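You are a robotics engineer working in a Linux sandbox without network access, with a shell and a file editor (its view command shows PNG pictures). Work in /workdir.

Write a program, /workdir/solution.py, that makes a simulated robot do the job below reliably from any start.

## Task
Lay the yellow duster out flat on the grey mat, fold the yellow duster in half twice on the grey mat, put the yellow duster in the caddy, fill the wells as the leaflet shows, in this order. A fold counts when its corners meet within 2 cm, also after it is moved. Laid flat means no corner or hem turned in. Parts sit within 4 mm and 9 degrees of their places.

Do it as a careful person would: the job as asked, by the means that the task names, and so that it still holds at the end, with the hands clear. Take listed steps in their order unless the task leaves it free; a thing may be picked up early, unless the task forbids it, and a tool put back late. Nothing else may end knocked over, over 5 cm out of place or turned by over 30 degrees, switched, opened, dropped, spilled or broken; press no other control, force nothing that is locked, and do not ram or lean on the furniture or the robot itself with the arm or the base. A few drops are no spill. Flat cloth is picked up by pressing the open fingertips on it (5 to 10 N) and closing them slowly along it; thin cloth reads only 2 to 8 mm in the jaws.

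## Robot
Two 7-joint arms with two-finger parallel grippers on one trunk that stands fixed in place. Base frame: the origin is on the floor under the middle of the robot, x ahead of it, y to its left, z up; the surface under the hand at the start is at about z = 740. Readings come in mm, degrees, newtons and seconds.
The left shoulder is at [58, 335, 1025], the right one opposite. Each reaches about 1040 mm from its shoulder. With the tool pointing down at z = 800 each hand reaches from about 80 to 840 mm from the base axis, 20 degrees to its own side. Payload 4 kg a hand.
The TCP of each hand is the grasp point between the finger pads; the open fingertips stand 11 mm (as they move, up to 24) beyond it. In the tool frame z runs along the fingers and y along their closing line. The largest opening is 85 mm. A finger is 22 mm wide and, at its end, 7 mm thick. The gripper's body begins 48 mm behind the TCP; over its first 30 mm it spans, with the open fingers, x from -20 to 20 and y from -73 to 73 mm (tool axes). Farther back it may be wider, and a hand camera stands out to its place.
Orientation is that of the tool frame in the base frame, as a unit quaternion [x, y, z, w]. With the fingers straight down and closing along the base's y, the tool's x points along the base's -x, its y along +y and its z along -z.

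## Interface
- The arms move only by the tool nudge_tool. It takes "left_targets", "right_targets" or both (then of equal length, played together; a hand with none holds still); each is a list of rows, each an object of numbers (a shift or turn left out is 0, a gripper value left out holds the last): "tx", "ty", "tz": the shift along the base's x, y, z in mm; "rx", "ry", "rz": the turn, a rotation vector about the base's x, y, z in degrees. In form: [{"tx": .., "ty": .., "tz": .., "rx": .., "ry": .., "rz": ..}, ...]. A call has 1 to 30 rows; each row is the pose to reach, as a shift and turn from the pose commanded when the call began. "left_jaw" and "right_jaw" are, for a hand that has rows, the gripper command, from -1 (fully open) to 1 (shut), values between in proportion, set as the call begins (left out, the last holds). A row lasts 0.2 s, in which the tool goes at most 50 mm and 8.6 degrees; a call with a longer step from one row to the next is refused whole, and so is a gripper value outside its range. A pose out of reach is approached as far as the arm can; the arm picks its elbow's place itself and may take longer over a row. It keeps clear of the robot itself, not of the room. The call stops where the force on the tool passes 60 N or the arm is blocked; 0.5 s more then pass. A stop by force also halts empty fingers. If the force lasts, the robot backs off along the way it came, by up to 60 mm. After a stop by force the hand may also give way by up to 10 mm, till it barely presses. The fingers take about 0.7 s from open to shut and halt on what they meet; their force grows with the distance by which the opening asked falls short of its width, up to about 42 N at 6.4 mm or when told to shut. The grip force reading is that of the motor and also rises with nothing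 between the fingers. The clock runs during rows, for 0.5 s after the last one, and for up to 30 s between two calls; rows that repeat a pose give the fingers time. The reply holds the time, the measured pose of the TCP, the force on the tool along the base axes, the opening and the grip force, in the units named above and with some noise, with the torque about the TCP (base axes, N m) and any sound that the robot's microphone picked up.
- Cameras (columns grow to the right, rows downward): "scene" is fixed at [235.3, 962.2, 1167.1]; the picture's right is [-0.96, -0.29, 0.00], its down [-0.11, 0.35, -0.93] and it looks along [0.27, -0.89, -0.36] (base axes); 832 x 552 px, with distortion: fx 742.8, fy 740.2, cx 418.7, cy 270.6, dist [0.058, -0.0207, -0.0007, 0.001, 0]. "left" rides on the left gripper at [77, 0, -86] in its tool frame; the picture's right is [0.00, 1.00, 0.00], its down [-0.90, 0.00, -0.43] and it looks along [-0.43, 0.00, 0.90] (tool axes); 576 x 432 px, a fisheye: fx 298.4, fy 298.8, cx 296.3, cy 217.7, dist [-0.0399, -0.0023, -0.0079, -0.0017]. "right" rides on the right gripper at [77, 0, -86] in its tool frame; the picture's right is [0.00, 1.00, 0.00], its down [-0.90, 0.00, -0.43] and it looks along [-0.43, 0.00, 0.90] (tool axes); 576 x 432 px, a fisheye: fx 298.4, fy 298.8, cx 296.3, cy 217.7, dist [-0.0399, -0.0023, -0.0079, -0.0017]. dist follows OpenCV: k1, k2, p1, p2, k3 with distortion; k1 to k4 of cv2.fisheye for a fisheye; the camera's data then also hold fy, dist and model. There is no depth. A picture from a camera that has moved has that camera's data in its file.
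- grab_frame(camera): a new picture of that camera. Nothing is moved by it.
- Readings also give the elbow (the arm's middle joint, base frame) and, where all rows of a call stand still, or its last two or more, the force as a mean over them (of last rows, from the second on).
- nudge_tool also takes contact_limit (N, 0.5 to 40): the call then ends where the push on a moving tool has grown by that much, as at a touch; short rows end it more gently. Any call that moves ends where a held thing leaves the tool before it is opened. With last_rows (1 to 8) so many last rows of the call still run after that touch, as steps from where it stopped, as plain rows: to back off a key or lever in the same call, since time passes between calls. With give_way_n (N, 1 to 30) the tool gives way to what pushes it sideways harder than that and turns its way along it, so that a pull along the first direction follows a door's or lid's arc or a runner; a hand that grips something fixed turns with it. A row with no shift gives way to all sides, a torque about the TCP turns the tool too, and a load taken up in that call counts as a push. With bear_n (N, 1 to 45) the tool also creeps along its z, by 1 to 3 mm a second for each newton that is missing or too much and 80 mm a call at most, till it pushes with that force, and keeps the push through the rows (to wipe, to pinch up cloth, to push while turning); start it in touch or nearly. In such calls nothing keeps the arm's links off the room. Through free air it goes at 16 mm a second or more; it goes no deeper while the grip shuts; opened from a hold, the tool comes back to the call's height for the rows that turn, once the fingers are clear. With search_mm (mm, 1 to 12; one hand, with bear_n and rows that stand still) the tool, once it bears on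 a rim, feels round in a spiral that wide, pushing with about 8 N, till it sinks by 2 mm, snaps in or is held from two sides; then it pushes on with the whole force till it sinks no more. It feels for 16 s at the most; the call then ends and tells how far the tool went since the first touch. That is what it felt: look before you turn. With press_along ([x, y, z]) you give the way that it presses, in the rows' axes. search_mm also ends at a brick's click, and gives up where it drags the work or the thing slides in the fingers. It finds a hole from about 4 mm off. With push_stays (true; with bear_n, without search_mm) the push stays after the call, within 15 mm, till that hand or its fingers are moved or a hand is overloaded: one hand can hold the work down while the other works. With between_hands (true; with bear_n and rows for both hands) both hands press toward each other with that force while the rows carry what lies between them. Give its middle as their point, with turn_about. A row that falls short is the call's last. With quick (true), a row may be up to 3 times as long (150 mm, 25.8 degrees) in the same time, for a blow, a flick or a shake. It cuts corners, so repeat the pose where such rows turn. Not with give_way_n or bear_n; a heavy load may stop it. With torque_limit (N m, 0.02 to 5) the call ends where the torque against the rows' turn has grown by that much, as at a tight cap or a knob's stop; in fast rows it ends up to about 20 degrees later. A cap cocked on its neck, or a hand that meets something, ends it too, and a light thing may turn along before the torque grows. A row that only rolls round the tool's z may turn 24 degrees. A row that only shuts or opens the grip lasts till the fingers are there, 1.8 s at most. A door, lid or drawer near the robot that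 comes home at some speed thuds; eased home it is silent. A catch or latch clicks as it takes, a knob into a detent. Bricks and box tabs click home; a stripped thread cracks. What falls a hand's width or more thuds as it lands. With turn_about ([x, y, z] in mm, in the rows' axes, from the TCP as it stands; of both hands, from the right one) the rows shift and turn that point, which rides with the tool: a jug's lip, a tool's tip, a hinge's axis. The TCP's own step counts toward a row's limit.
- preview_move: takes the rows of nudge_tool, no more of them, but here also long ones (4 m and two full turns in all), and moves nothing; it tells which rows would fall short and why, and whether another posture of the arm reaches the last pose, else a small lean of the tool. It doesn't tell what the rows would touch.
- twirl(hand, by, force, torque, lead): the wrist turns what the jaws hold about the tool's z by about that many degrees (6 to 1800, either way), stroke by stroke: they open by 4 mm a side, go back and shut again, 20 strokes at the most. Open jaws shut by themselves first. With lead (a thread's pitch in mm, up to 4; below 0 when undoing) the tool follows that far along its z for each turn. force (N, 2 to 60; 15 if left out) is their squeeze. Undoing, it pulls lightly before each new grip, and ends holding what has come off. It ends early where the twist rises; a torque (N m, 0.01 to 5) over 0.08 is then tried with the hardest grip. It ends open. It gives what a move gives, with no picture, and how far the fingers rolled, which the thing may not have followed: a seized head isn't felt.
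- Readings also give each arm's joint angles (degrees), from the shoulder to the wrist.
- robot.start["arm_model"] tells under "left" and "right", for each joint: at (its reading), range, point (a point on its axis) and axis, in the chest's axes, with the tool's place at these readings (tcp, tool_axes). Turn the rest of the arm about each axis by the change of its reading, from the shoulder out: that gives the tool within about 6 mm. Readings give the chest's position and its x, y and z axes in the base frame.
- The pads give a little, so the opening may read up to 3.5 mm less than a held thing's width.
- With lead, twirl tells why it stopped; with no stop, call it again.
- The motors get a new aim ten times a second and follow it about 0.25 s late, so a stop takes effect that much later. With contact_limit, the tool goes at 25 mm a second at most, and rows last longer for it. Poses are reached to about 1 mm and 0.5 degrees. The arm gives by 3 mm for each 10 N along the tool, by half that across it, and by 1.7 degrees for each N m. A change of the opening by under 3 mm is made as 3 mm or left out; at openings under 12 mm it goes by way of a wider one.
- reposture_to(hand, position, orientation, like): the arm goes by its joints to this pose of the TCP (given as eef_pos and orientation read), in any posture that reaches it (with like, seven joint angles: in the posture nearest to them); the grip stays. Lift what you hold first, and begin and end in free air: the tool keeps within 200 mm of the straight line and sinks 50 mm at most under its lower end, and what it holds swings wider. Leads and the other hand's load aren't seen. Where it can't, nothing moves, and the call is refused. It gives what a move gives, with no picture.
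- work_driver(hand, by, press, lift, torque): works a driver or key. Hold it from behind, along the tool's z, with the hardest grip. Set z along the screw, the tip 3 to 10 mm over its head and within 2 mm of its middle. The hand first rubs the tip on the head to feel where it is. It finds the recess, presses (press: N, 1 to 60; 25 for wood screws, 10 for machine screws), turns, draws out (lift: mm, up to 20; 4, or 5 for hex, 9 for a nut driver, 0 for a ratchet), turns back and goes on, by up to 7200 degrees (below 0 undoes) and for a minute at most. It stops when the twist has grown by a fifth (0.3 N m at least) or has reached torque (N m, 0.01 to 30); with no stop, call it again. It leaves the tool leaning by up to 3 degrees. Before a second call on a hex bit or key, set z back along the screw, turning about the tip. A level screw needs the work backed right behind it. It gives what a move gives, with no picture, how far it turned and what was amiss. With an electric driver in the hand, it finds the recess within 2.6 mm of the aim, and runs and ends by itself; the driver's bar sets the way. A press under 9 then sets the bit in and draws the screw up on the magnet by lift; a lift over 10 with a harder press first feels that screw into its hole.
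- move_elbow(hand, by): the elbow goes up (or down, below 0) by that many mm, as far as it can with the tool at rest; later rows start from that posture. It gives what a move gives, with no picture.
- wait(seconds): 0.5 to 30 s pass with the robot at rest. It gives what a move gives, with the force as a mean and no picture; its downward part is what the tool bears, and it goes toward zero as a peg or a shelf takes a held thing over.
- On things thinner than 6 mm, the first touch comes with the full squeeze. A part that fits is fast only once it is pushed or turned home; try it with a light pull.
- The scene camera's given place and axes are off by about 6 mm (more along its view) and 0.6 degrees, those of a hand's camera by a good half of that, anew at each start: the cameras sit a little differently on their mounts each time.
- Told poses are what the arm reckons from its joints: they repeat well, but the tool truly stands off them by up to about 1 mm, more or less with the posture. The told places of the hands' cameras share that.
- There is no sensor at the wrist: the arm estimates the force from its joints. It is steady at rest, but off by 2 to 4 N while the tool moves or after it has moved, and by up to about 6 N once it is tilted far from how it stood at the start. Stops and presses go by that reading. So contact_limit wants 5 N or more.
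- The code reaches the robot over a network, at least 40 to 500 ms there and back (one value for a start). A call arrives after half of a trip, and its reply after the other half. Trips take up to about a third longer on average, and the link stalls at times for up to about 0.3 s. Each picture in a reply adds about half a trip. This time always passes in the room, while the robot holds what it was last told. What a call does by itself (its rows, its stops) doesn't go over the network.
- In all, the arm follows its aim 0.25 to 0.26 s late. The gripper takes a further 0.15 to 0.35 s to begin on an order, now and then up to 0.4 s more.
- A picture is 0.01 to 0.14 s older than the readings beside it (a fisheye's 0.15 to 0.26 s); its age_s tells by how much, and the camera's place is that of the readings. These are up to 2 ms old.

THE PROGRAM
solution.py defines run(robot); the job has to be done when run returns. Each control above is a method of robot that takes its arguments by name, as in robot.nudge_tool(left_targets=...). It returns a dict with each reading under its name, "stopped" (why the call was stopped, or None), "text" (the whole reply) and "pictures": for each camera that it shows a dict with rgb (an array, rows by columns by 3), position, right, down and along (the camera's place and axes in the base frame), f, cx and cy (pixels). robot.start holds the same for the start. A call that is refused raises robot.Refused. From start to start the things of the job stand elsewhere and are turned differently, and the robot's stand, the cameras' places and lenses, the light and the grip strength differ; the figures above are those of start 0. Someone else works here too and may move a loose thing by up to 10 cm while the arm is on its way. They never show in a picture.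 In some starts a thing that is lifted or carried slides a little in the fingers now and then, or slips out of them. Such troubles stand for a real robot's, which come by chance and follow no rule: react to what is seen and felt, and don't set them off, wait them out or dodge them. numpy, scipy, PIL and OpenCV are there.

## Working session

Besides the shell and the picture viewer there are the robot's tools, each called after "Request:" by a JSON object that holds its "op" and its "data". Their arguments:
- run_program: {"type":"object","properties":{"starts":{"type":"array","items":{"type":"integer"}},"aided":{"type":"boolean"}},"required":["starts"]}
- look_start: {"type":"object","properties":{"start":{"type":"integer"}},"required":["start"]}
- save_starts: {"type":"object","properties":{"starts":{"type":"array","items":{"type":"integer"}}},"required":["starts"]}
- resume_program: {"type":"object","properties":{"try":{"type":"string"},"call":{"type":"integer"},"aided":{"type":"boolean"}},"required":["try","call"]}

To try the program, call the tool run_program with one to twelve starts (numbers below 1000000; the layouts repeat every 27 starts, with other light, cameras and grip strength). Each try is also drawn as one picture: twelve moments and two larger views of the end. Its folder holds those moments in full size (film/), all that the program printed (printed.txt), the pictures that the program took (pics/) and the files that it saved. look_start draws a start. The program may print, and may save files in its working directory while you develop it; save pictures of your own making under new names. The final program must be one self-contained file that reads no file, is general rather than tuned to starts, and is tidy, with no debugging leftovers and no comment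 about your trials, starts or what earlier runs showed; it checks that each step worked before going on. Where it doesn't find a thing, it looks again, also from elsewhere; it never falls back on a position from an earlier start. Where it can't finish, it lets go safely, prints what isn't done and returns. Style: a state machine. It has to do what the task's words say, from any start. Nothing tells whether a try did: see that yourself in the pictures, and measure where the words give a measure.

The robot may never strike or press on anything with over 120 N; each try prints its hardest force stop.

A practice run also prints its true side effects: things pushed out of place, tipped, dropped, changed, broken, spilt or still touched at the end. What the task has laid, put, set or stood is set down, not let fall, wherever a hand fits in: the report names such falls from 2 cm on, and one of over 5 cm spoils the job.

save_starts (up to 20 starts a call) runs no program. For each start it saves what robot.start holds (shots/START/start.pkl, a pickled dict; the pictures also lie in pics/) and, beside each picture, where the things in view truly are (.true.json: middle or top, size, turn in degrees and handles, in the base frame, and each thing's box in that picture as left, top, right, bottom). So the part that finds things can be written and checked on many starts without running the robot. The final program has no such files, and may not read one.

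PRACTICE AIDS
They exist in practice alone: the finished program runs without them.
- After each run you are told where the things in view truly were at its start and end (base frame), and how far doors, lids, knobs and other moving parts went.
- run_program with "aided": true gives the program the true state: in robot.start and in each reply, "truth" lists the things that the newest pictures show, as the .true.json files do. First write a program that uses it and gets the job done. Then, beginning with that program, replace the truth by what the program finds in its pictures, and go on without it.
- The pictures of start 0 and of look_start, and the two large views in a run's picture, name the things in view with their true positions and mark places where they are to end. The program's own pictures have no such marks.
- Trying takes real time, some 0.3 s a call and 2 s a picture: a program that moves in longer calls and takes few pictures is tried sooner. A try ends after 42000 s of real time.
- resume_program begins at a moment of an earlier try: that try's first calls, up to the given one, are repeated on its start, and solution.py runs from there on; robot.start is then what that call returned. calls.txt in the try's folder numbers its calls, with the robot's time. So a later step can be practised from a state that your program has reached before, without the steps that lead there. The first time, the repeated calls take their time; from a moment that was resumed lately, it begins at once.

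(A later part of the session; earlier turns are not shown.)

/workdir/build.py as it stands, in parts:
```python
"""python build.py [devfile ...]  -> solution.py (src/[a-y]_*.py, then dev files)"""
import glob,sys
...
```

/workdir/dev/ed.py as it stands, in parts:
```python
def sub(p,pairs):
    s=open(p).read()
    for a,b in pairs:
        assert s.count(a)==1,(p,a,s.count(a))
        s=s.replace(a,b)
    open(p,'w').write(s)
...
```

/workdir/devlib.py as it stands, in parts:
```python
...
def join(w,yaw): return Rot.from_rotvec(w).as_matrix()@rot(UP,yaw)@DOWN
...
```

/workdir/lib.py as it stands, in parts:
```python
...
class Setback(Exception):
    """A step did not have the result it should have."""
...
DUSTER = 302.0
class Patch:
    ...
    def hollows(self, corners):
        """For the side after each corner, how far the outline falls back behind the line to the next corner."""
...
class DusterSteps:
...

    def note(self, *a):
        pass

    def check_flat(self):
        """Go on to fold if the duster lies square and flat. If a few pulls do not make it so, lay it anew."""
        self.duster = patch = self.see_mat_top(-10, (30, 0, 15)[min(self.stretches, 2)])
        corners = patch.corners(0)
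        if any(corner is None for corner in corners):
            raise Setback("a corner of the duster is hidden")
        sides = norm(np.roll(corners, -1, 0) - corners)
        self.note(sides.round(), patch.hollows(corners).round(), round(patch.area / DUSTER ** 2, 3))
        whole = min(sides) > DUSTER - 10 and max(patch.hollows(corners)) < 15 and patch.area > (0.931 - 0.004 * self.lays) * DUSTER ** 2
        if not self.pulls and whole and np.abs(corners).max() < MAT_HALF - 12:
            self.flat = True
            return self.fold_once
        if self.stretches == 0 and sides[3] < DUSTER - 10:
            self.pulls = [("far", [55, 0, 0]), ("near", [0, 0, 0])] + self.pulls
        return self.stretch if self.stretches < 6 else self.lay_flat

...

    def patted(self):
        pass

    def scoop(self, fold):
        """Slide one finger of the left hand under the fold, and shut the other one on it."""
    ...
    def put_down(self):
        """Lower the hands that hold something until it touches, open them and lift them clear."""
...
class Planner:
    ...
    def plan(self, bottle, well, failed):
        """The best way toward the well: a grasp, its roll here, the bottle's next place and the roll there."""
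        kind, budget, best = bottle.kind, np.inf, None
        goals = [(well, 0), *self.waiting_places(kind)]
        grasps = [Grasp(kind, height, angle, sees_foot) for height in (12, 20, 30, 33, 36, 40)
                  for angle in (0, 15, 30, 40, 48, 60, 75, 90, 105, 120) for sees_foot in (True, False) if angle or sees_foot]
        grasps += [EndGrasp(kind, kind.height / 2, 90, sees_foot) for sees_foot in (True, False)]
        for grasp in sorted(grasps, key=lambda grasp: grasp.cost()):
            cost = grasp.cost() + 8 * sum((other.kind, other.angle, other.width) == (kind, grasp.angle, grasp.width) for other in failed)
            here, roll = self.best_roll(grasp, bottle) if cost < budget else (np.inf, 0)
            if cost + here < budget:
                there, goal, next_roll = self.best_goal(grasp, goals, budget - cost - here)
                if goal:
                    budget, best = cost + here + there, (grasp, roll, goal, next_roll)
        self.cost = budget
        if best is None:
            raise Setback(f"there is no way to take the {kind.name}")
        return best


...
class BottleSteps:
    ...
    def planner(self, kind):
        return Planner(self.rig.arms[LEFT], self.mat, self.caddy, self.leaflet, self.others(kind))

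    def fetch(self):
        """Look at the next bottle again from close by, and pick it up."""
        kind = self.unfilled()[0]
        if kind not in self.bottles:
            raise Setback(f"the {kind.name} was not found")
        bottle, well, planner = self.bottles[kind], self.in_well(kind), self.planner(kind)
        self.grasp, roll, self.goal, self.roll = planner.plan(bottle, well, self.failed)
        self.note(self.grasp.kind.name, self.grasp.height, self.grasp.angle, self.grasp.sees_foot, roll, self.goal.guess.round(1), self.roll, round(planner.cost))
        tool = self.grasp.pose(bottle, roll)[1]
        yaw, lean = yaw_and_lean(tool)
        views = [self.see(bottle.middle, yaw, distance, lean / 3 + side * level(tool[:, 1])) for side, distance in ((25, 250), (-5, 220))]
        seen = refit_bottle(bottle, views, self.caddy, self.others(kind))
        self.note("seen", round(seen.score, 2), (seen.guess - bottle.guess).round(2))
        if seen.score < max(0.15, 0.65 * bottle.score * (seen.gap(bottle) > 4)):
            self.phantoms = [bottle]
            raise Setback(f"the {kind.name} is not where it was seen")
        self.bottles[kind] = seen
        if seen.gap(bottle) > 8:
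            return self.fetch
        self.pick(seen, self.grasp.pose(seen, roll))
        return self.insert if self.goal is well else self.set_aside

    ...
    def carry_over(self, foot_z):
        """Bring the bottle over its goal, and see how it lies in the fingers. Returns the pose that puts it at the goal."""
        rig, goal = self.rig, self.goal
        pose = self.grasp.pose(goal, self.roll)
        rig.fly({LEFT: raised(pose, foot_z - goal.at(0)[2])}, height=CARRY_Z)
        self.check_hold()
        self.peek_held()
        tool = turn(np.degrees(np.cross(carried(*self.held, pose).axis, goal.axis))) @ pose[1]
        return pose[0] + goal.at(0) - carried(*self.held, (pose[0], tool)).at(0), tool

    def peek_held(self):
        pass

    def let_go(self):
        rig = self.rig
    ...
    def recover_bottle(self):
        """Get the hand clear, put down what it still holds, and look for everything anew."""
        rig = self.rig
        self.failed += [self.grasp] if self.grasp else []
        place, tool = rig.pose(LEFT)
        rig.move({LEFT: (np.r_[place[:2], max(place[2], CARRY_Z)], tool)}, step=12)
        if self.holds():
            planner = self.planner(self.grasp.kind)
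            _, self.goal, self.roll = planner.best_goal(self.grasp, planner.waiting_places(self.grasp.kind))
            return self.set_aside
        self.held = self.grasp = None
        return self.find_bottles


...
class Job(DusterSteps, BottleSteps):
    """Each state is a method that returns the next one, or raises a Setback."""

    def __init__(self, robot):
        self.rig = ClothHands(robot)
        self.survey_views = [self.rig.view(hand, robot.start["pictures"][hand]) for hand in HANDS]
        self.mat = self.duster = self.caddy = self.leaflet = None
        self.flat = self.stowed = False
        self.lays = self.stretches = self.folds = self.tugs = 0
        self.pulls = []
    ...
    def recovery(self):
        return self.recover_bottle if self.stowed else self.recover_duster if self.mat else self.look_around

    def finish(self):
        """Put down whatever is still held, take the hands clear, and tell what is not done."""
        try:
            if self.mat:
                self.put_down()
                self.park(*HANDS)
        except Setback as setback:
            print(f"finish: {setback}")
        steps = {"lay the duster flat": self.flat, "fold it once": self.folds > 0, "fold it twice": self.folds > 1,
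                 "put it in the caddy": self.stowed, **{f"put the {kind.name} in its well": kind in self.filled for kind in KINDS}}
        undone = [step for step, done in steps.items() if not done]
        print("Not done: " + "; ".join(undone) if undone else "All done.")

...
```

```bash
cd /workdir; cat src/c_mat.py src/e_fit.py src/e_things.py src/f_caddy.py src/g_bottles.py
```

```text
# ---------------------------------------------------------------- seeing the mat

MAT_HALF, MAT_SEEN_HALF, MAT_Z = 180.0, 179.3, TABLE_Z + 4
SIDES = np.array([[1.0, 0, 0], [0, 1, 0], [-1, 0, 0], [0, -1, 0]])


def is_table(tint):
    return (tint[..., 0] < -0.27) & (np.abs(tint[..., 1] + 0.05) < 0.14)


def is_mat(tint):
    return (np.abs(tint[..., 0] + 0.05) < 0.11) & (tint[..., 1] > 0.03)


def is_yellow(tint):
    return (tint[..., 1] < -0.33) & (np.abs(tint[..., 0] - 0.15) < 0.2)


def grid(frame, xs, ys, z=0.0):
    return frame.world(np.stack(np.meshgrid(xs, ys, [z], indexing="ij"), -1)[:, :, 0])


def find_edges(view, points, normals, inside, outside, reach):
    """Search along the normals for a change from one tint to another.

    Returns which points have such an edge, and the pixels of these edges.
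    """
    steps = np.arange(-reach - 6, reach + 6.1, 0.5)
    rgb, tint, clear = view.sample(points[:, None] + normals[:, None] * steps[:, None], view.rgb, view.tint, view.clear)
    inner, outer = inside(tint) & (clear > 0.99), outside(tint) & (clear > 0.99)
    found, places = np.zeros(len(points), bool), []
    for i in range(len(points)):
        match = np.convolve(inner[i], np.r_[np.zeros(17), np.ones(8)], "valid") * np.convolve(outer[i], np.r_[np.ones(8), np.zeros(17)], "valid")
        if match.max() < 56:
            continue
        best = np.flatnonzero(match == match.max())
        k = int(np.median(best[np.abs(best - best[np.abs(best - len(match) / 2).argmin()]) < 12])) + 12
        before, after = rgb[i, k - 12:k - 7].mean(0), rgb[i, k + 8:k + 13].mean(0)
        share = (rgb[i, k - 7:k + 8] - after) @ (before - after) / max((before - after) @ (before - after), 1.0)
        found[i] = True
        places.append(points[i] + normals[i] * (steps[k - 7] - 0.25 + 0.5 * np.clip(share, -0.15, 1.15).sum()))
    return found, view.project(np.reshape(places, (-1, 3)))


def guess_mat(views):
    """The best place for a grey square with green table around it, or None."""
    best, cell = (0.45, None), 5.0
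    xs, ys = np.arange(100, 1000, cell), np.arange(-600, 500, cell)
    for yaw in range(-44, 45, 4):
        frame = Frame([0, 0, MAT_Z], yaw)
        grey, green = np.zeros((2, len(xs), len(ys)), np.float32)
        for view in views:
            tint, clear = view.sample(grid(frame, xs, ys), view.tint, view.clear)
            grey, green = np.maximum(grey, is_mat(tint) * clear), np.maximum(green, is_table(tint) * clear)
        size = int(2 * MAT_HALF / cell) + 1
        inner, outer = ((size + k, size + k) for k in (-2, 6))
        ring = cv2.boxFilter(green, -1, outer, normalize=False) - cv2.boxFilter(green, -1, (size, size), normalize=False)
        score = (cv2.blur(grey - 3 * green, inner) + 2 * ring / (outer[0] ** 2 - size ** 2)) / 3
        i, j = np.unravel_index(score.argmax(), score.shape)
        if score[i, j] > best[0]:
            best = score[i, j], Frame(frame.at(xs[i], ys[j]), yaw)
    return best[1]


def mat_edges(view, mat, reach):
    """The mat's outline in the view: pixels, their height, and the outward direction in the mat's frame."""
    along = np.linspace(-165, 165, 23)
    sides = np.repeat(SIDES, len(along), 0)
    points = sides * MAT_HALF + np.cross(UP, sides) * np.tile(along, 4)[:, None]
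    points[sides @ mat.local(view.placed()[0]) > MAT_HALF, 2] = TABLE_Z - MAT_Z
    found, pixels = find_edges(view, mat.world(points), sides @ mat.axes, is_mat, is_table, reach)
    return pixels, points[found, 2] + MAT_Z, sides[found]


def pad_edges(view):
    """The borders of the open fingers' dark pads: pixels, and for each a point, the way and the inward side in the tool frame."""
    lines = [([x, y, z], UP, [-np.sign(x), 0, 0]) for x in (13.5, -10.2) for y in (-42.25, 42.25) for z in range(4, -21, -6)]
    lines += [([x, y, 10.2], SIDES[0], -UP) for x in range(-4, 9, 3) for y in (-42.25, 42.25)]
    points, ways, inward = (np.array(part, float) for part in zip(*lines))
    pixels, ahead, within = (view.project(view.pose[0] + (points + by) @ view.pose[1].T) for by in (0, ways, inward))
    along = unit(ahead - pixels)
    across = along[:, ::-1] * [1, -1]
    across *= np.sign(((pixels - within) * across).sum(1))[:, None]
    steps, grey = np.arange(-9, 9.1, 0.25), view.rgb.mean(2)
    profiles = sum(cv2.remap(grey, np.float32((pixels + k * along)[:, None] + across[:, None] * steps[:, None]), None, cv2.INTER_LINEAR)
                   for k in range(-3, 4)) / 7
    slope = gaussian_filter1d(profiles, 3, axis=1, order=1)
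    peaks = (slope[:, 1:-1] > np.maximum(slope[:, :-2], 1.0)) & (slope[:, 1:-1] >= slope[:, 2:])
    pixels += across * steps[peaks.argmax(1) + 1, None]
    return [part[peaks.any(1)] for part in (pixels, points, ways, inward)]


def pad_gaps(view, edges, mount):
    pixels, points, ways, inward = edges
    place, rays = view.rays(pixels, mount)
    normals = unit(np.cross(rays @ view.pose[1], ways))
    return ((points - (place - view.pose[0]) @ view.pose[1]) * normals).sum(1) * np.sign((normals * inward).sum(1))


def robust(gaps):
    """Residuals in which outliers count for little."""
    return gaps / (1 + gaps ** 2) ** 0.4


def fit_mat(views, mat, cameras=()):
    """Fit the mat's frame to its outline in the views; with it the given cameras' mounts, from views with open fingers."""
    spread = np.tile([2.5, 2.5, 4.0, 0.25, 0.25, 0.25], len(cameras))
    for reach, with_pads in ((16, False), (5, True)):
        edges = [mat_edges(view, mat, reach) for view in views]
        pads = [(view, pad_edges(view)) for view in views if with_pads and view.camera in cameras]
        counts = (np.concatenate([edge[2] for edge in edges]) @ SIDES.T > 0.5).sum(0)
        if min(counts[0] + counts[2], counts[1] + counts[3]) < 6:
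            raise Setback("the mat's edges are not in view")

        def misfit(x):
            frame, mounts = Frame([x[0], x[1], MAT_Z], x[2]), dict(zip(cameras, x[3:].reshape(-1, 6)))
            gaps = [3 * pad_gaps(view, pad, mounts[view.camera]) for view, pad in pads]
            for view, (pixels, z, sides) in zip(views, edges):
                points = view.ground(pixels, z, mounts.get(view.camera))
                gaps.append(((frame.local(points) * sides).sum(1) - MAT_SEEN_HALF) * 400 / norm(points - view.told_place))
            return np.r_[robust(np.concatenate(gaps)), x[3:] / spread]

        x = least_squares(misfit, np.concatenate([mat.origin[:2], [mat.yaw]] + [camera.mount for camera in cameras])).x
        mat = Frame([x[0], x[1], MAT_Z], x[2])
        for camera, mount in zip(cameras, x[3:].reshape(-1, 6)):
            camera.mount = mount
    return mat
# ---------------------------------------------------------------- fitting models to views

CHANCE = np.random.default_rng(0)


def ramp(value, low, high):
    return np.clip((value - low) / (high - low), 0, 1)


def hue_likeness(tint, typical, spread):
    """How much a tint is the typical one, which light may have made paler."""
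    hue = np.degrees(np.arctan2(tint[..., 1], tint[..., 0]))
    return np.exp(-(wrap(hue - heading(typical)) / spread) ** 4) * ramp(norm(tint), 0.2, 0.38)


def grey_likeness(tint, typical, spread):
    return np.exp(-(norm(tint - np.float32(typical)) / spread) ** 2)


def standing_out(light):
    """How much the brightness differs from that of the surroundings."""
    return ramp(np.abs(light - (cv2.medianBlur(np.uint8(np.clip(60 * light + 128, 0, 255)), 101) - 128.0) / 60), 0.1, 0.3)


COLOURS = {
    "red": lambda tint, light: hue_likeness(tint, (0.76, 0.05), 22),
    "blue": lambda tint, light: hue_likeness(tint, (-0.32, 0.48), 25),
    "green": lambda tint, light: hue_likeness(tint, (-0.50, -0.34), 16),
    "orange": lambda tint, light: hue_likeness(tint, (0.44, -0.44), 18),
    "gold": lambda tint, light: hue_likeness(tint, (0.14, -0.50), 15),
    "wood": lambda tint, light: grey_likeness(tint, (0.13, -0.18), 0.14),
    "table": lambda tint, light: grey_likeness(tint, TABLE_TINT, 0.15),
    "black": lambda tint, light: grey_likeness(tint, (-0.02, 0.07), 0.2) * ramp(light, -0.05, -0.35),
    "silver": lambda tint, light: grey_likeness(tint, (-0.03, 0.09), 0.09) * ramp(light, -0.35, -0.05) * ramp(light, 0.9, 0.35),
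    "white": lambda tint, light: grey_likeness(tint, (0.0, 0.02), 0.13) * ramp(light, -0.2, 0.2),
    "spot": lambda tint, light: standing_out(light),
}


class Evidence:
    """What a view says about points: their colour, and whether an edge runs through them."""

    def __init__(self, view):
        self.view, self.place, self.maps = view, view.placed()[0], {}
        table = is_table(view.tint) & view.clear
        brightness = np.median(view.rgb[table if table.sum() > 2000 else view.clear, 1]) + 8
        self.light = np.log((cv2.blur(view.rgb.mean(2), (3, 3)) + 8) / brightness)
        self.image = np.dstack([cv2.GaussianBlur(view.rgb, (0, 0), 0.7) / brightness, view.clear]).astype(np.float32)

    def colour(self, name, points):
        """The likeness to the colour, and whether the points are in clear sight."""
        if name not in self.maps:
            self.maps[name] = np.dstack([COLOURS[name](self.view.tint, self.light), self.view.clear]).astype(np.float32)
        values = self.view.sample(points, self.maps[name])[0]
        return values[..., 0], values[..., 1] > 0.99

    def edge(self, points, ways, width):
        """The contrast across lines through the points, from 0 to 1, and whether they are in clear sight."""
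        across = unit(np.cross(ways, points - self.place)) * (width + norm(points - self.place)[..., None] / 400)
        first, second = (self.view.sample(points + sign * across, self.image)[0] for sign in (1, -1))
        contrast = norm(first[..., :3] - second[..., :3])
        return contrast / (contrast + 0.3), np.minimum(first[..., 3], second[..., 3]) > 0.99


def pooled(findings):
    """The mean of values over their points in clear sight, in all views; lower where few are."""
    values, clear = (np.concatenate(part, axis=-1) for part in zip(*findings))
    return (values * clear).sum(-1) / (clear.sum(-1) + min(0.1, 0.5 / len(findings)) * clear.shape[-1])


def climb(score, guesses, spread, settle=lambda guesses: guesses, scales=(4, 3, 2, 1.5, 1, 0.7, 0.5, 0.3), tries=40):
    """Improve each guess by random steps that shrink. Returns the best one and its score.

    The score takes rows of guesses and the width, in mm, over which edges are to be felt.
    """
    for scale in scales:
        steps = CHANCE.normal(size=(len(guesses), tries, len(spread))) * spread * scale
        steps *= CHANCE.uniform(0.2, 1, (len(guesses), tries, 1)) * (np.arange(tries) > 0)[:, None]
        trials = settle((guesses[:, None] + steps).reshape(-1, len(spread)))
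        scores = score(trials, scale / 2).reshape(len(guesses), tries)
        order = np.argsort(-scores.max(1))[:max(2 * len(guesses) // 3, 1)]
        guesses = trials.reshape(len(guesses), tries, -1)[order, scores.argmax(1)[order]]
    return guesses[0], scores.max()


def distinct(guesses, scores, count, spread):
    """The best guesses that differ from each other by the spread."""
    chosen = []
    while len(chosen) < count and scores.max() > -1:
        chosen.append(guesses[scores.argmax()])
        scores = np.where(norm((guesses - chosen[-1]) / spread) < 1, -1, scores)
    return np.array(chosen)
# ---------------------------------------------------------------- the bottles

@dataclass(frozen=True)
class Kind:
    """A bottle's colours, its radius, and the heights of its shoulder, its neck, its cap's rim and its top."""
    name: str
    colour: str
    cap: str
    radius: float
    shoulder: float
    neck: float
    rim: float
    height: float


PAINT, GLUE, DAUBER = (15.0, 56, 62, 74, 74), (17.0, 56, 62, 74, 92), (11.0, 46, 46, 56, 60)
CAP_RADIUS, MIDDLE = 9.8, 28.0

# In the order of the leaflet's steps and wells.
KINDS = [Kind("silver paint", "silver", "white", *PAINT), Kind("gold paint", "gold", "white", *PAINT),
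         Kind("black paint", "black", "white", *PAINT), Kind("glue", "white", "orange", *GLUE),
         *(Kind(colour + " dauber", colour, "white", *DAUBER) for colour in ("red", "blue", "green", "orange"))]


class Bottle:
    """A bottle at a place. Its guess is the point MIDDLE above its foot, then its axis from foot to cap."""

    def __init__(self, kind, guess, score=1.0):
        self.kind, self.guess, self.score = kind, np.array(guess, float), score
        self.middle, self.axis = self.guess[:3], self.guess[3:]

    @classmethod
    def standing(cls, kind, foot):
        return cls(kind, np.r_[foot + UP * MIDDLE, UP])

    def at(self, height):
        return self.middle + np.multiply.outer(np.subtract(height, MIDDLE), self.axis)

    def gap(self, other):
        return norm(self.at([0, 60]) - other.at([0, 60])).max()

    def balls(self):
        """Middles and radii of balls that fill it."""
        kind = self.kind
        heights = np.r_[np.linspace(0.6 * kind.radius, kind.neck - 0.6 * kind.radius, 8), kind.rim - 6, kind.height - 5]
        return np.c_[self.at(heights), [kind.radius] * 8 + [CAP_RADIUS, 6]]
# ---------------------------------------------------------------- seeing the caddy and the leaflet

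CADDY_Z, CADDY_DEPTH = TABLE_Z + 30, 24.0
CADDY_HALF, BAY_X, BAY_HALF = (155.0, 103.0), -49.0, (100.0, 97.0)
WELL_ROWS, WELL_PITCH, WELL_PLAY = (127.8, 76.0), 47.75, 2.0
LEAFLET_HALF, LEAFLET_SLOPE = 210.0, np.array([193.0, 0.0, 265.0])


def line(start, end, step):
    """Points along a line, and its direction at each."""
    start, end = np.array(start, float), np.array(end, float)
    count = int(norm(end - start) / step) + 1
    return np.c_[start + (end - start) * ((np.arange(count) + 0.5) / count)[:, None], np.tile(unit(end - start), (count, 1))]


def rectangle(x, half, step, z=0.0):
    corners = [[x + half[0] * i, half[1] * j, z] for i, j in ((1, 1), (-1, 1), (-1, -1), (1, -1))]
    return np.concatenate([line(corners[k - 1], corners[k], step) for k in range(4)])


def well_place(kind):
    """The middle of the well's mouth in the caddy's frame. The wells are filled from the left, back row first."""
    row, column = divmod(KINDS.index(kind), 4)
    return np.array([WELL_ROWS[row], (1.5 - column) * WELL_PITCH, 0.0])


def fit_frame(views, z, lines, patches, guesses):
    """Fit a level frame at the height z, given guesses of its x, y and yaw. Returns it with its score.

    In that frame there are edges along the lines, and each patch of points has, or has not, a colour.
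    """
    def score(guesses, width):
        cos, sin = np.cos(np.radians(guesses[:, 2:])), np.sin(np.radians(guesses[:, 2:]))

        def turned(v):
            return np.stack(np.broadcast_arrays(cos * v[:, 0] - sin * v[:, 1], sin * v[:, 0] + cos * v[:, 1], v[:, 2]), -1)

        origins = np.c_[guesses[:, :2], np.full(len(guesses), z)][:, None]
        total = pooled([view.edge(origins + turned(lines[:, :3]), turned(lines[:, 3:]), width) for view in views])
        for points, colour, wanted in patches:
            findings = [view.colour(colour, origins + turned(points)) for view in views]
            total = total * np.sqrt(pooled([(value if wanted else 1 - value, clear) for value, clear in findings]))
        return total

    spread = np.array([1, 1, 0.4])
    best, value = climb(score, distinct(guesses, score(guesses, 5), 12, 15 * spread), spread, scales=(10, 7, 5, 3, 2, 1, 0.6, 0.3))
    return Frame([*best[:2], z], best[2]), value


def guesses_round(frame, reach, swing, count):
    return np.r_[frame.origin[:2], frame.yaw] + CHANCE.uniform(-1, 1, (count, 3)) * [reach, reach, swing]


def fit_caddy(views, guesses, empty=KINDS):
    """The frame at the middle of the caddy's top, with x toward the wells."""
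    ways = np.array([toward(angle) for angle in range(18, 360, 36)])
    rims = [np.c_[well_place(kind) + ways * (kind.radius + WELL_PLAY), np.cross(UP, ways)] for kind in empty]
    lines = np.concatenate([rectangle(0, CADDY_HALF, 20), rectangle(BAY_X, BAY_HALF, 30), *rims])
    plate = np.array([[x, y * WELL_PITCH, 0] for x in (58, 100, 147) for y in range(-2, 3)])
    around = rectangle(0, np.add(CADDY_HALF, 15), 60, TABLE_Z - CADDY_Z)[:, :3]
    return fit_frame(views, CADDY_Z, lines, [(plate, "wood", True), (around, "wood", False)], guesses)


def leaflet_edges(step):
    right, left = np.outer([-1, 1], [0, LEAFLET_HALF, 0])
    return np.concatenate([line(right, left, step), line(left, left + LEAFLET_SLOPE, step), line(right, right + LEAFLET_SLOPE, step)])


def fit_leaflet(views, guesses):
    """The frame at the middle of the leaflet's lower edge, with x the way that it leans."""
    foot = line([0, -LEAFLET_HALF, 0], [0, LEAFLET_HALF, 0], 25)[:, :3]
    face = np.concatenate([foot + LEAFLET_SLOPE * share for share in (0.03, 0.2)])
    around = np.concatenate([foot - [10, 0, 0], [[x, y * (LEAFLET_HALF + 12), 0] for x in (-10, 0, 10) for y in (-1, 1)]])
    return fit_frame(views, TABLE_Z, leaflet_edges(20), [(face, "table", False), (around, "table", True)], guesses)
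# ---------------------------------------------------------------- seeing the bottles

BOARD_Z = TABLE_Z + 6
BOTTLE_SPREAD = np.array([1, 1, 0.6, 0.04, 0.04, 0.04])


def bottle_score(kind, views, guesses, width):
    """How well the views show such a bottle at each guess.

    Its marks have a height, a radius and an arc: 0 at the outline's side, 1 facing the camera, -1 facing away.
    """
    outline = [(h, kind.radius, 0) for h in np.linspace(3, kind.shoulder - 3, 6)]
    outline += [(h, CAP_RADIUS, 0) for h in (kind.neck + 4, kind.rim - 2)]
    outline += [(h, r, arc) for h, r, arcs in ((0, kind.radius, (0.3, 0.6, 0.9)), (kind.rim, CAP_RADIUS, (-0.4, -0.8)),
                                               (kind.neck, CAP_RADIUS, (0.5, 0.85)), (kind.shoulder, kind.radius, (-0.25,))) for arc in arcs]
    body = list(itertools.product((5, 14, 24, kind.shoulder - 6), [kind.radius], (0.45, 0.8)))
    cap = [(kind.rim - 2, 5, 0), (kind.rim - 2, 6, 0.7)]
    heights, radii, arcs = np.repeat(outline + body + cap, 2, 0).T
    sides = np.resize([1, -1], len(arcs))
    first_body, first_cap = 2 * len(outline), 2 * len(outline + body)
    middles, axes = guesses[:, None, :3], guesses[:, None, 3:]
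    spine = middles + axes * (heights - MIDDLE)[:, None]
    edges, bodies, caps = [], [], []
    for view in views:
        across = np.cross(axes, view.place - middles)
        grazing = np.arcsin(np.minimum(radii / np.maximum(norm(across), 1), 0.9))
        from_below = ((view.place - spine) * axes).sum(-1) < 0
        facing = np.sign(arcs) * np.where(from_below & np.isin(heights, (0, kind.rim)), -1, 1)
        angles = (grazing + np.abs(arcs) * (facing * np.pi / 2 - grazing))[..., None]
        across, front = unit(across) * sides[:, None], np.cross(unit(across), axes)
        points = spine + radii[:, None] * (np.cos(angles) * across + np.sin(angles) * front)
        ways = np.where(arcs[:, None] == 0, axes, np.cos(angles) * front - np.sin(angles) * across)
        edges.append(view.edge(points[:, :first_body], ways[:, :first_body], width))
        bodies.append(view.colour(kind.colour, points[:, first_body:first_cap]))
        caps.append(view.colour(kind.cap, points[:, first_cap:]))
    return pooled(edges) * np.sqrt(pooled(bodies) * (0.1 + 0.9 * pooled(caps)))


def shows_cap(bottle, view):
    """Whether the cap's colour is where a standing bottle would have its cap."""
    ring = bottle.at(bottle.kind.rim) + [5 * toward(angle) for angle in range(0, 360, 30)]
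    return pooled([view.colour(bottle.kind.cap, ring)]) > 0.4


def is_over(frame, half, points, x=0.0):
    return (np.abs(frame.local(points)[..., :2] - [x, 0]) < half).all(-1)


def at_rest(kind, guesses, caddy):
    """The guesses, changed so that they stand, lean or lie on the table, the board or the caddy."""
    on_caddy = is_over(caddy, CADDY_HALF, guesses[:, :3])
    tilt = np.degrees(np.arccos(unit(guesses[:, 3:])[:, 2]))
    tilt = np.radians(np.where(tilt < 20, 0, np.where((tilt > 85) & ~on_caddy, 90, np.minimum(tilt, 130))))
    axes = unit(level(guesses[:, 3:])) * np.sin(tilt)[:, None] + UP * np.cos(tilt)[:, None]
    above = MIDDLE * np.abs(np.cos(tilt)) + kind.radius * np.sin(tilt)
    return np.c_[guesses[:, :2], np.clip(guesses[:, 2], TABLE_Z + above, np.where(on_caddy, CADDY_Z, BOARD_Z) + above), axes]


def fit_bottle(kind, views, seeds, caddy, others):
    """The best bottle of the kind with its middle near one of the seeds, and not inside the others."""
    balls = np.concatenate([other.balls() for other in others] + [np.zeros((1, 4))])

    def score(guesses, width):
        free = (norm(guesses[:, None, :3] - balls[:, :3]) > balls[:, 3] + kind.radius - 6).all(1)
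        leaning = (guesses[:, 5] < 0.99) & (np.abs(guesses[:, 5]) > 0.01)
        return bottle_score(kind, views, guesses, width) * free * (1 - 0.06 * leaning)

    def settle(guesses):
        return at_rest(kind, guesses, caddy)

    rise = np.where(is_over(caddy, CADDY_HALF, seeds), CHANCE.uniform(-0.6, 1, len(seeds)),
                    ramp(seeds[:, 2], TABLE_Z + kind.radius + 4, TABLE_Z + MIDDLE + 4) ** 2)[:, None]
    guesses = settle(np.c_[seeds, unit(level(CHANCE.normal(size=seeds.shape))) * np.sqrt(1 - rise ** 2) + UP * rise])
    guesses = distinct(guesses, score(guesses, 2.5), 20, 10 * BOTTLE_SPREAD)
    return Bottle(kind, *climb(score, guesses, BOTTLE_SPREAD, settle, (5, 4, 4, 3, 2, 2, 1, 1, 0.5, 0.3)))


def refit_bottle(bottle, views, caddy, others):
    """Search again round a bottle."""
    return fit_bottle(bottle.kind, views, bottle.middle + CHANCE.normal(size=(1500, 3)) * [8, 8, 4], caddy, others)


def find_bottle(kind, views, caddy, ys, heights, others):
    """Search a band of the table along the caddy for the bottle, most of all where its colour is and where a spot stands out."""
    places = np.stack([grid(caddy, np.arange(-260, 340, 5.0), np.arange(*ys, 5.0), TABLE_Z + z - CADDY_Z) for z in heights], 2)
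    likeness, spot = (pooled([view.colour(name, places[..., None, :]) for view in views]) for name in (kind.colour, "spot"))
    hints = np.maximum(cv2.blur(likeness, (3, 3)) - 0.7 * cv2.blur(likeness, (13, 13)), 0), cv2.blur(likeness * spot, (3, 3))
    weights = [np.float64(hint).ravel() ** 3 + 1e-9 for hint in hints]
    seeds = np.concatenate([CHANCE.choice(places.reshape(-1, 3), 3000, p=weight / weight.sum()) for weight in weights])
    first = fit_bottle(kind, views, seeds + CHANCE.normal(size=seeds.shape) * 2, caddy, others)
    return max(first, refit_bottle(first, views, caddy, others), key=lambda bottle: bottle.score)
```

```bash
cd /workdir; cp -r src dev/src_123; python - <<'E'
exec(open('dev/ed.py').read())
sub('src/h_cloth.py',[
('''    def note(self, *a):
        pass

''',''),
('''    def patted(self):
        pass

''',''),
('''        whole = min(sides) > DUSTER - 10 and max(patch.hollows(corners)) < 15 and patch.area > (0.931 - 0.004 * self.lays) * DUSTER ** 2
''','''        least = 0.931 - 0.004 * self.lays - 0.003 * max(self.stretches - 2, 0)
        whole = min(sides) > DUSTER - 10 and max(patch.hollows(corners)) < 15 and patch.area > least * DUSTER ** 2
'''),
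])
sub('src/i_plan.py',[('''        self.cost = budget
''','')])
sub('src/j_fill.py',[
('''    def peek_held(self):
        pass

''',''),
(''', self.roll, round(planner.cost))''',''', self.roll)'''),
('''        """Bring the bottle over its goal, and see how it lies in the fingers. Returns the pose that puts it at the goal."""''',
 '''        """Bring the bottle over its goal. Returns the pose that puts it at the goal, as it lies in the fingers."""'''),
('''            return self.set_aside
        self.held = self.grasp = None
''','''            if self.goal:
                return self.set_aside
            self.put_down()
        self.held = self.grasp = None
'''),
])
sub('src/y_job.py',[
('''            except Setback as setback:
                setbacks.append''','''            except (Setback, ValueError, IndexError) as setback:
                setbacks.append'''),
('''    """Each state is a method that returns the next one, or raises a Setback."""''',
 '''    """Each state is a method that returns the next one. One that fails, or sees too little to measure, leads to a recovery."""'''),
])
open('build.py','w').write('''"""python build.py [devfile ...]  -> solution.py (src/[a-y]_*.py, then dev files); hooks are stripped without dev files"""
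import glob,sys,re
text='\\n\\n\\n'.join(open(f).read().strip('\\n') for f in sorted(glob.glob('/workdir/src/[a-y]_*.py')))+'\\n'
tidy=re.sub(r'^ *self\\.(note|patted|peek_held)\\(.*\\n','',text,flags=re.M)
open('/workdir/lib.py','w').write(tidy)
open('/workdir/solution.py','w').write(text+''.join('\\n\\n'+open(f).read().strip('\\n')+'\\n' for f in sys.argv[1:]) if sys.argv[1:] else tidy)
''')
E
python build.py; python -m pyflakes solution.py 2>&1 | head; python - <<'E'
import ast,re,collections
s=open('solution.py').read(); t=ast.parse(s)
names=set()
for n in ast.walk(t):
    if isinstance(n,(ast.FunctionDef,ast.ClassDef)): names.add(n.name)
for n in t.body:
    if isinstance(n,ast.Assign):
        for x in ast.walk(n):
            if isinstance(x,ast.Name) and isinstance(x.ctx,ast.Store): names.add(x.id)
for n in ast.walk(t):
    if isinstance(n,ast.Attribute) and isinstance(n.ctx,ast.Store): names.add(n.attr)
print([n for n in names if len(re.findall(r'\b'+n+r'\b',s))<2])
print(len(s.splitlines()), max(map(len,s.splitlines())))
print(re.findall(r'.*(?:note|truth|open\(|pickle).*',s))
E
python -c "exec(open('dev/_smoke.py').read())" 2>&1 | tail -8; python build.py
```

```text
python3.13: No module named pyflakes
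[]
1924 155
[]
Not done: put it in the caddy; put the silver paint in its well; put the gold paint in its well; put the black paint in its well; put the glue in its well; put the red dauber in its well; put the blue dauber in its well; put the green dauber in its well; put the orange dauber in its well
23 check_stowed!the duster does not lie folded in the caddy
Not done: put it in the caddy; put the silver paint in its well; put the gold paint in its well; put the black paint in its well; put the glue in its well; put the red dauber in its well; put the blue dauber in its well; put the green dauber in its well; put the orange dauber in its well
24 check_stowed!the duster does not lie folded in the caddy
Not done: put it in the caddy; put the silver paint in its well; put the gold paint in its well; put the black paint in its well; put the glue in its well; put the red dauber in its well; put the blue dauber in its well; put the green dauber in its well; put the orange dauber in its well
25 check_stowed!the duster does not lie folded in the caddy
Not done: put it in the caddy; put the silver paint in its well; put the gold paint in its well; put the black paint in its well; put the glue in its well; put the red dauber in its well; put the blue dauber in its well; put the green dauber in its well; put the orange dauber in its well
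26 check_stowed!the duster does not lie folded in the caddy
```

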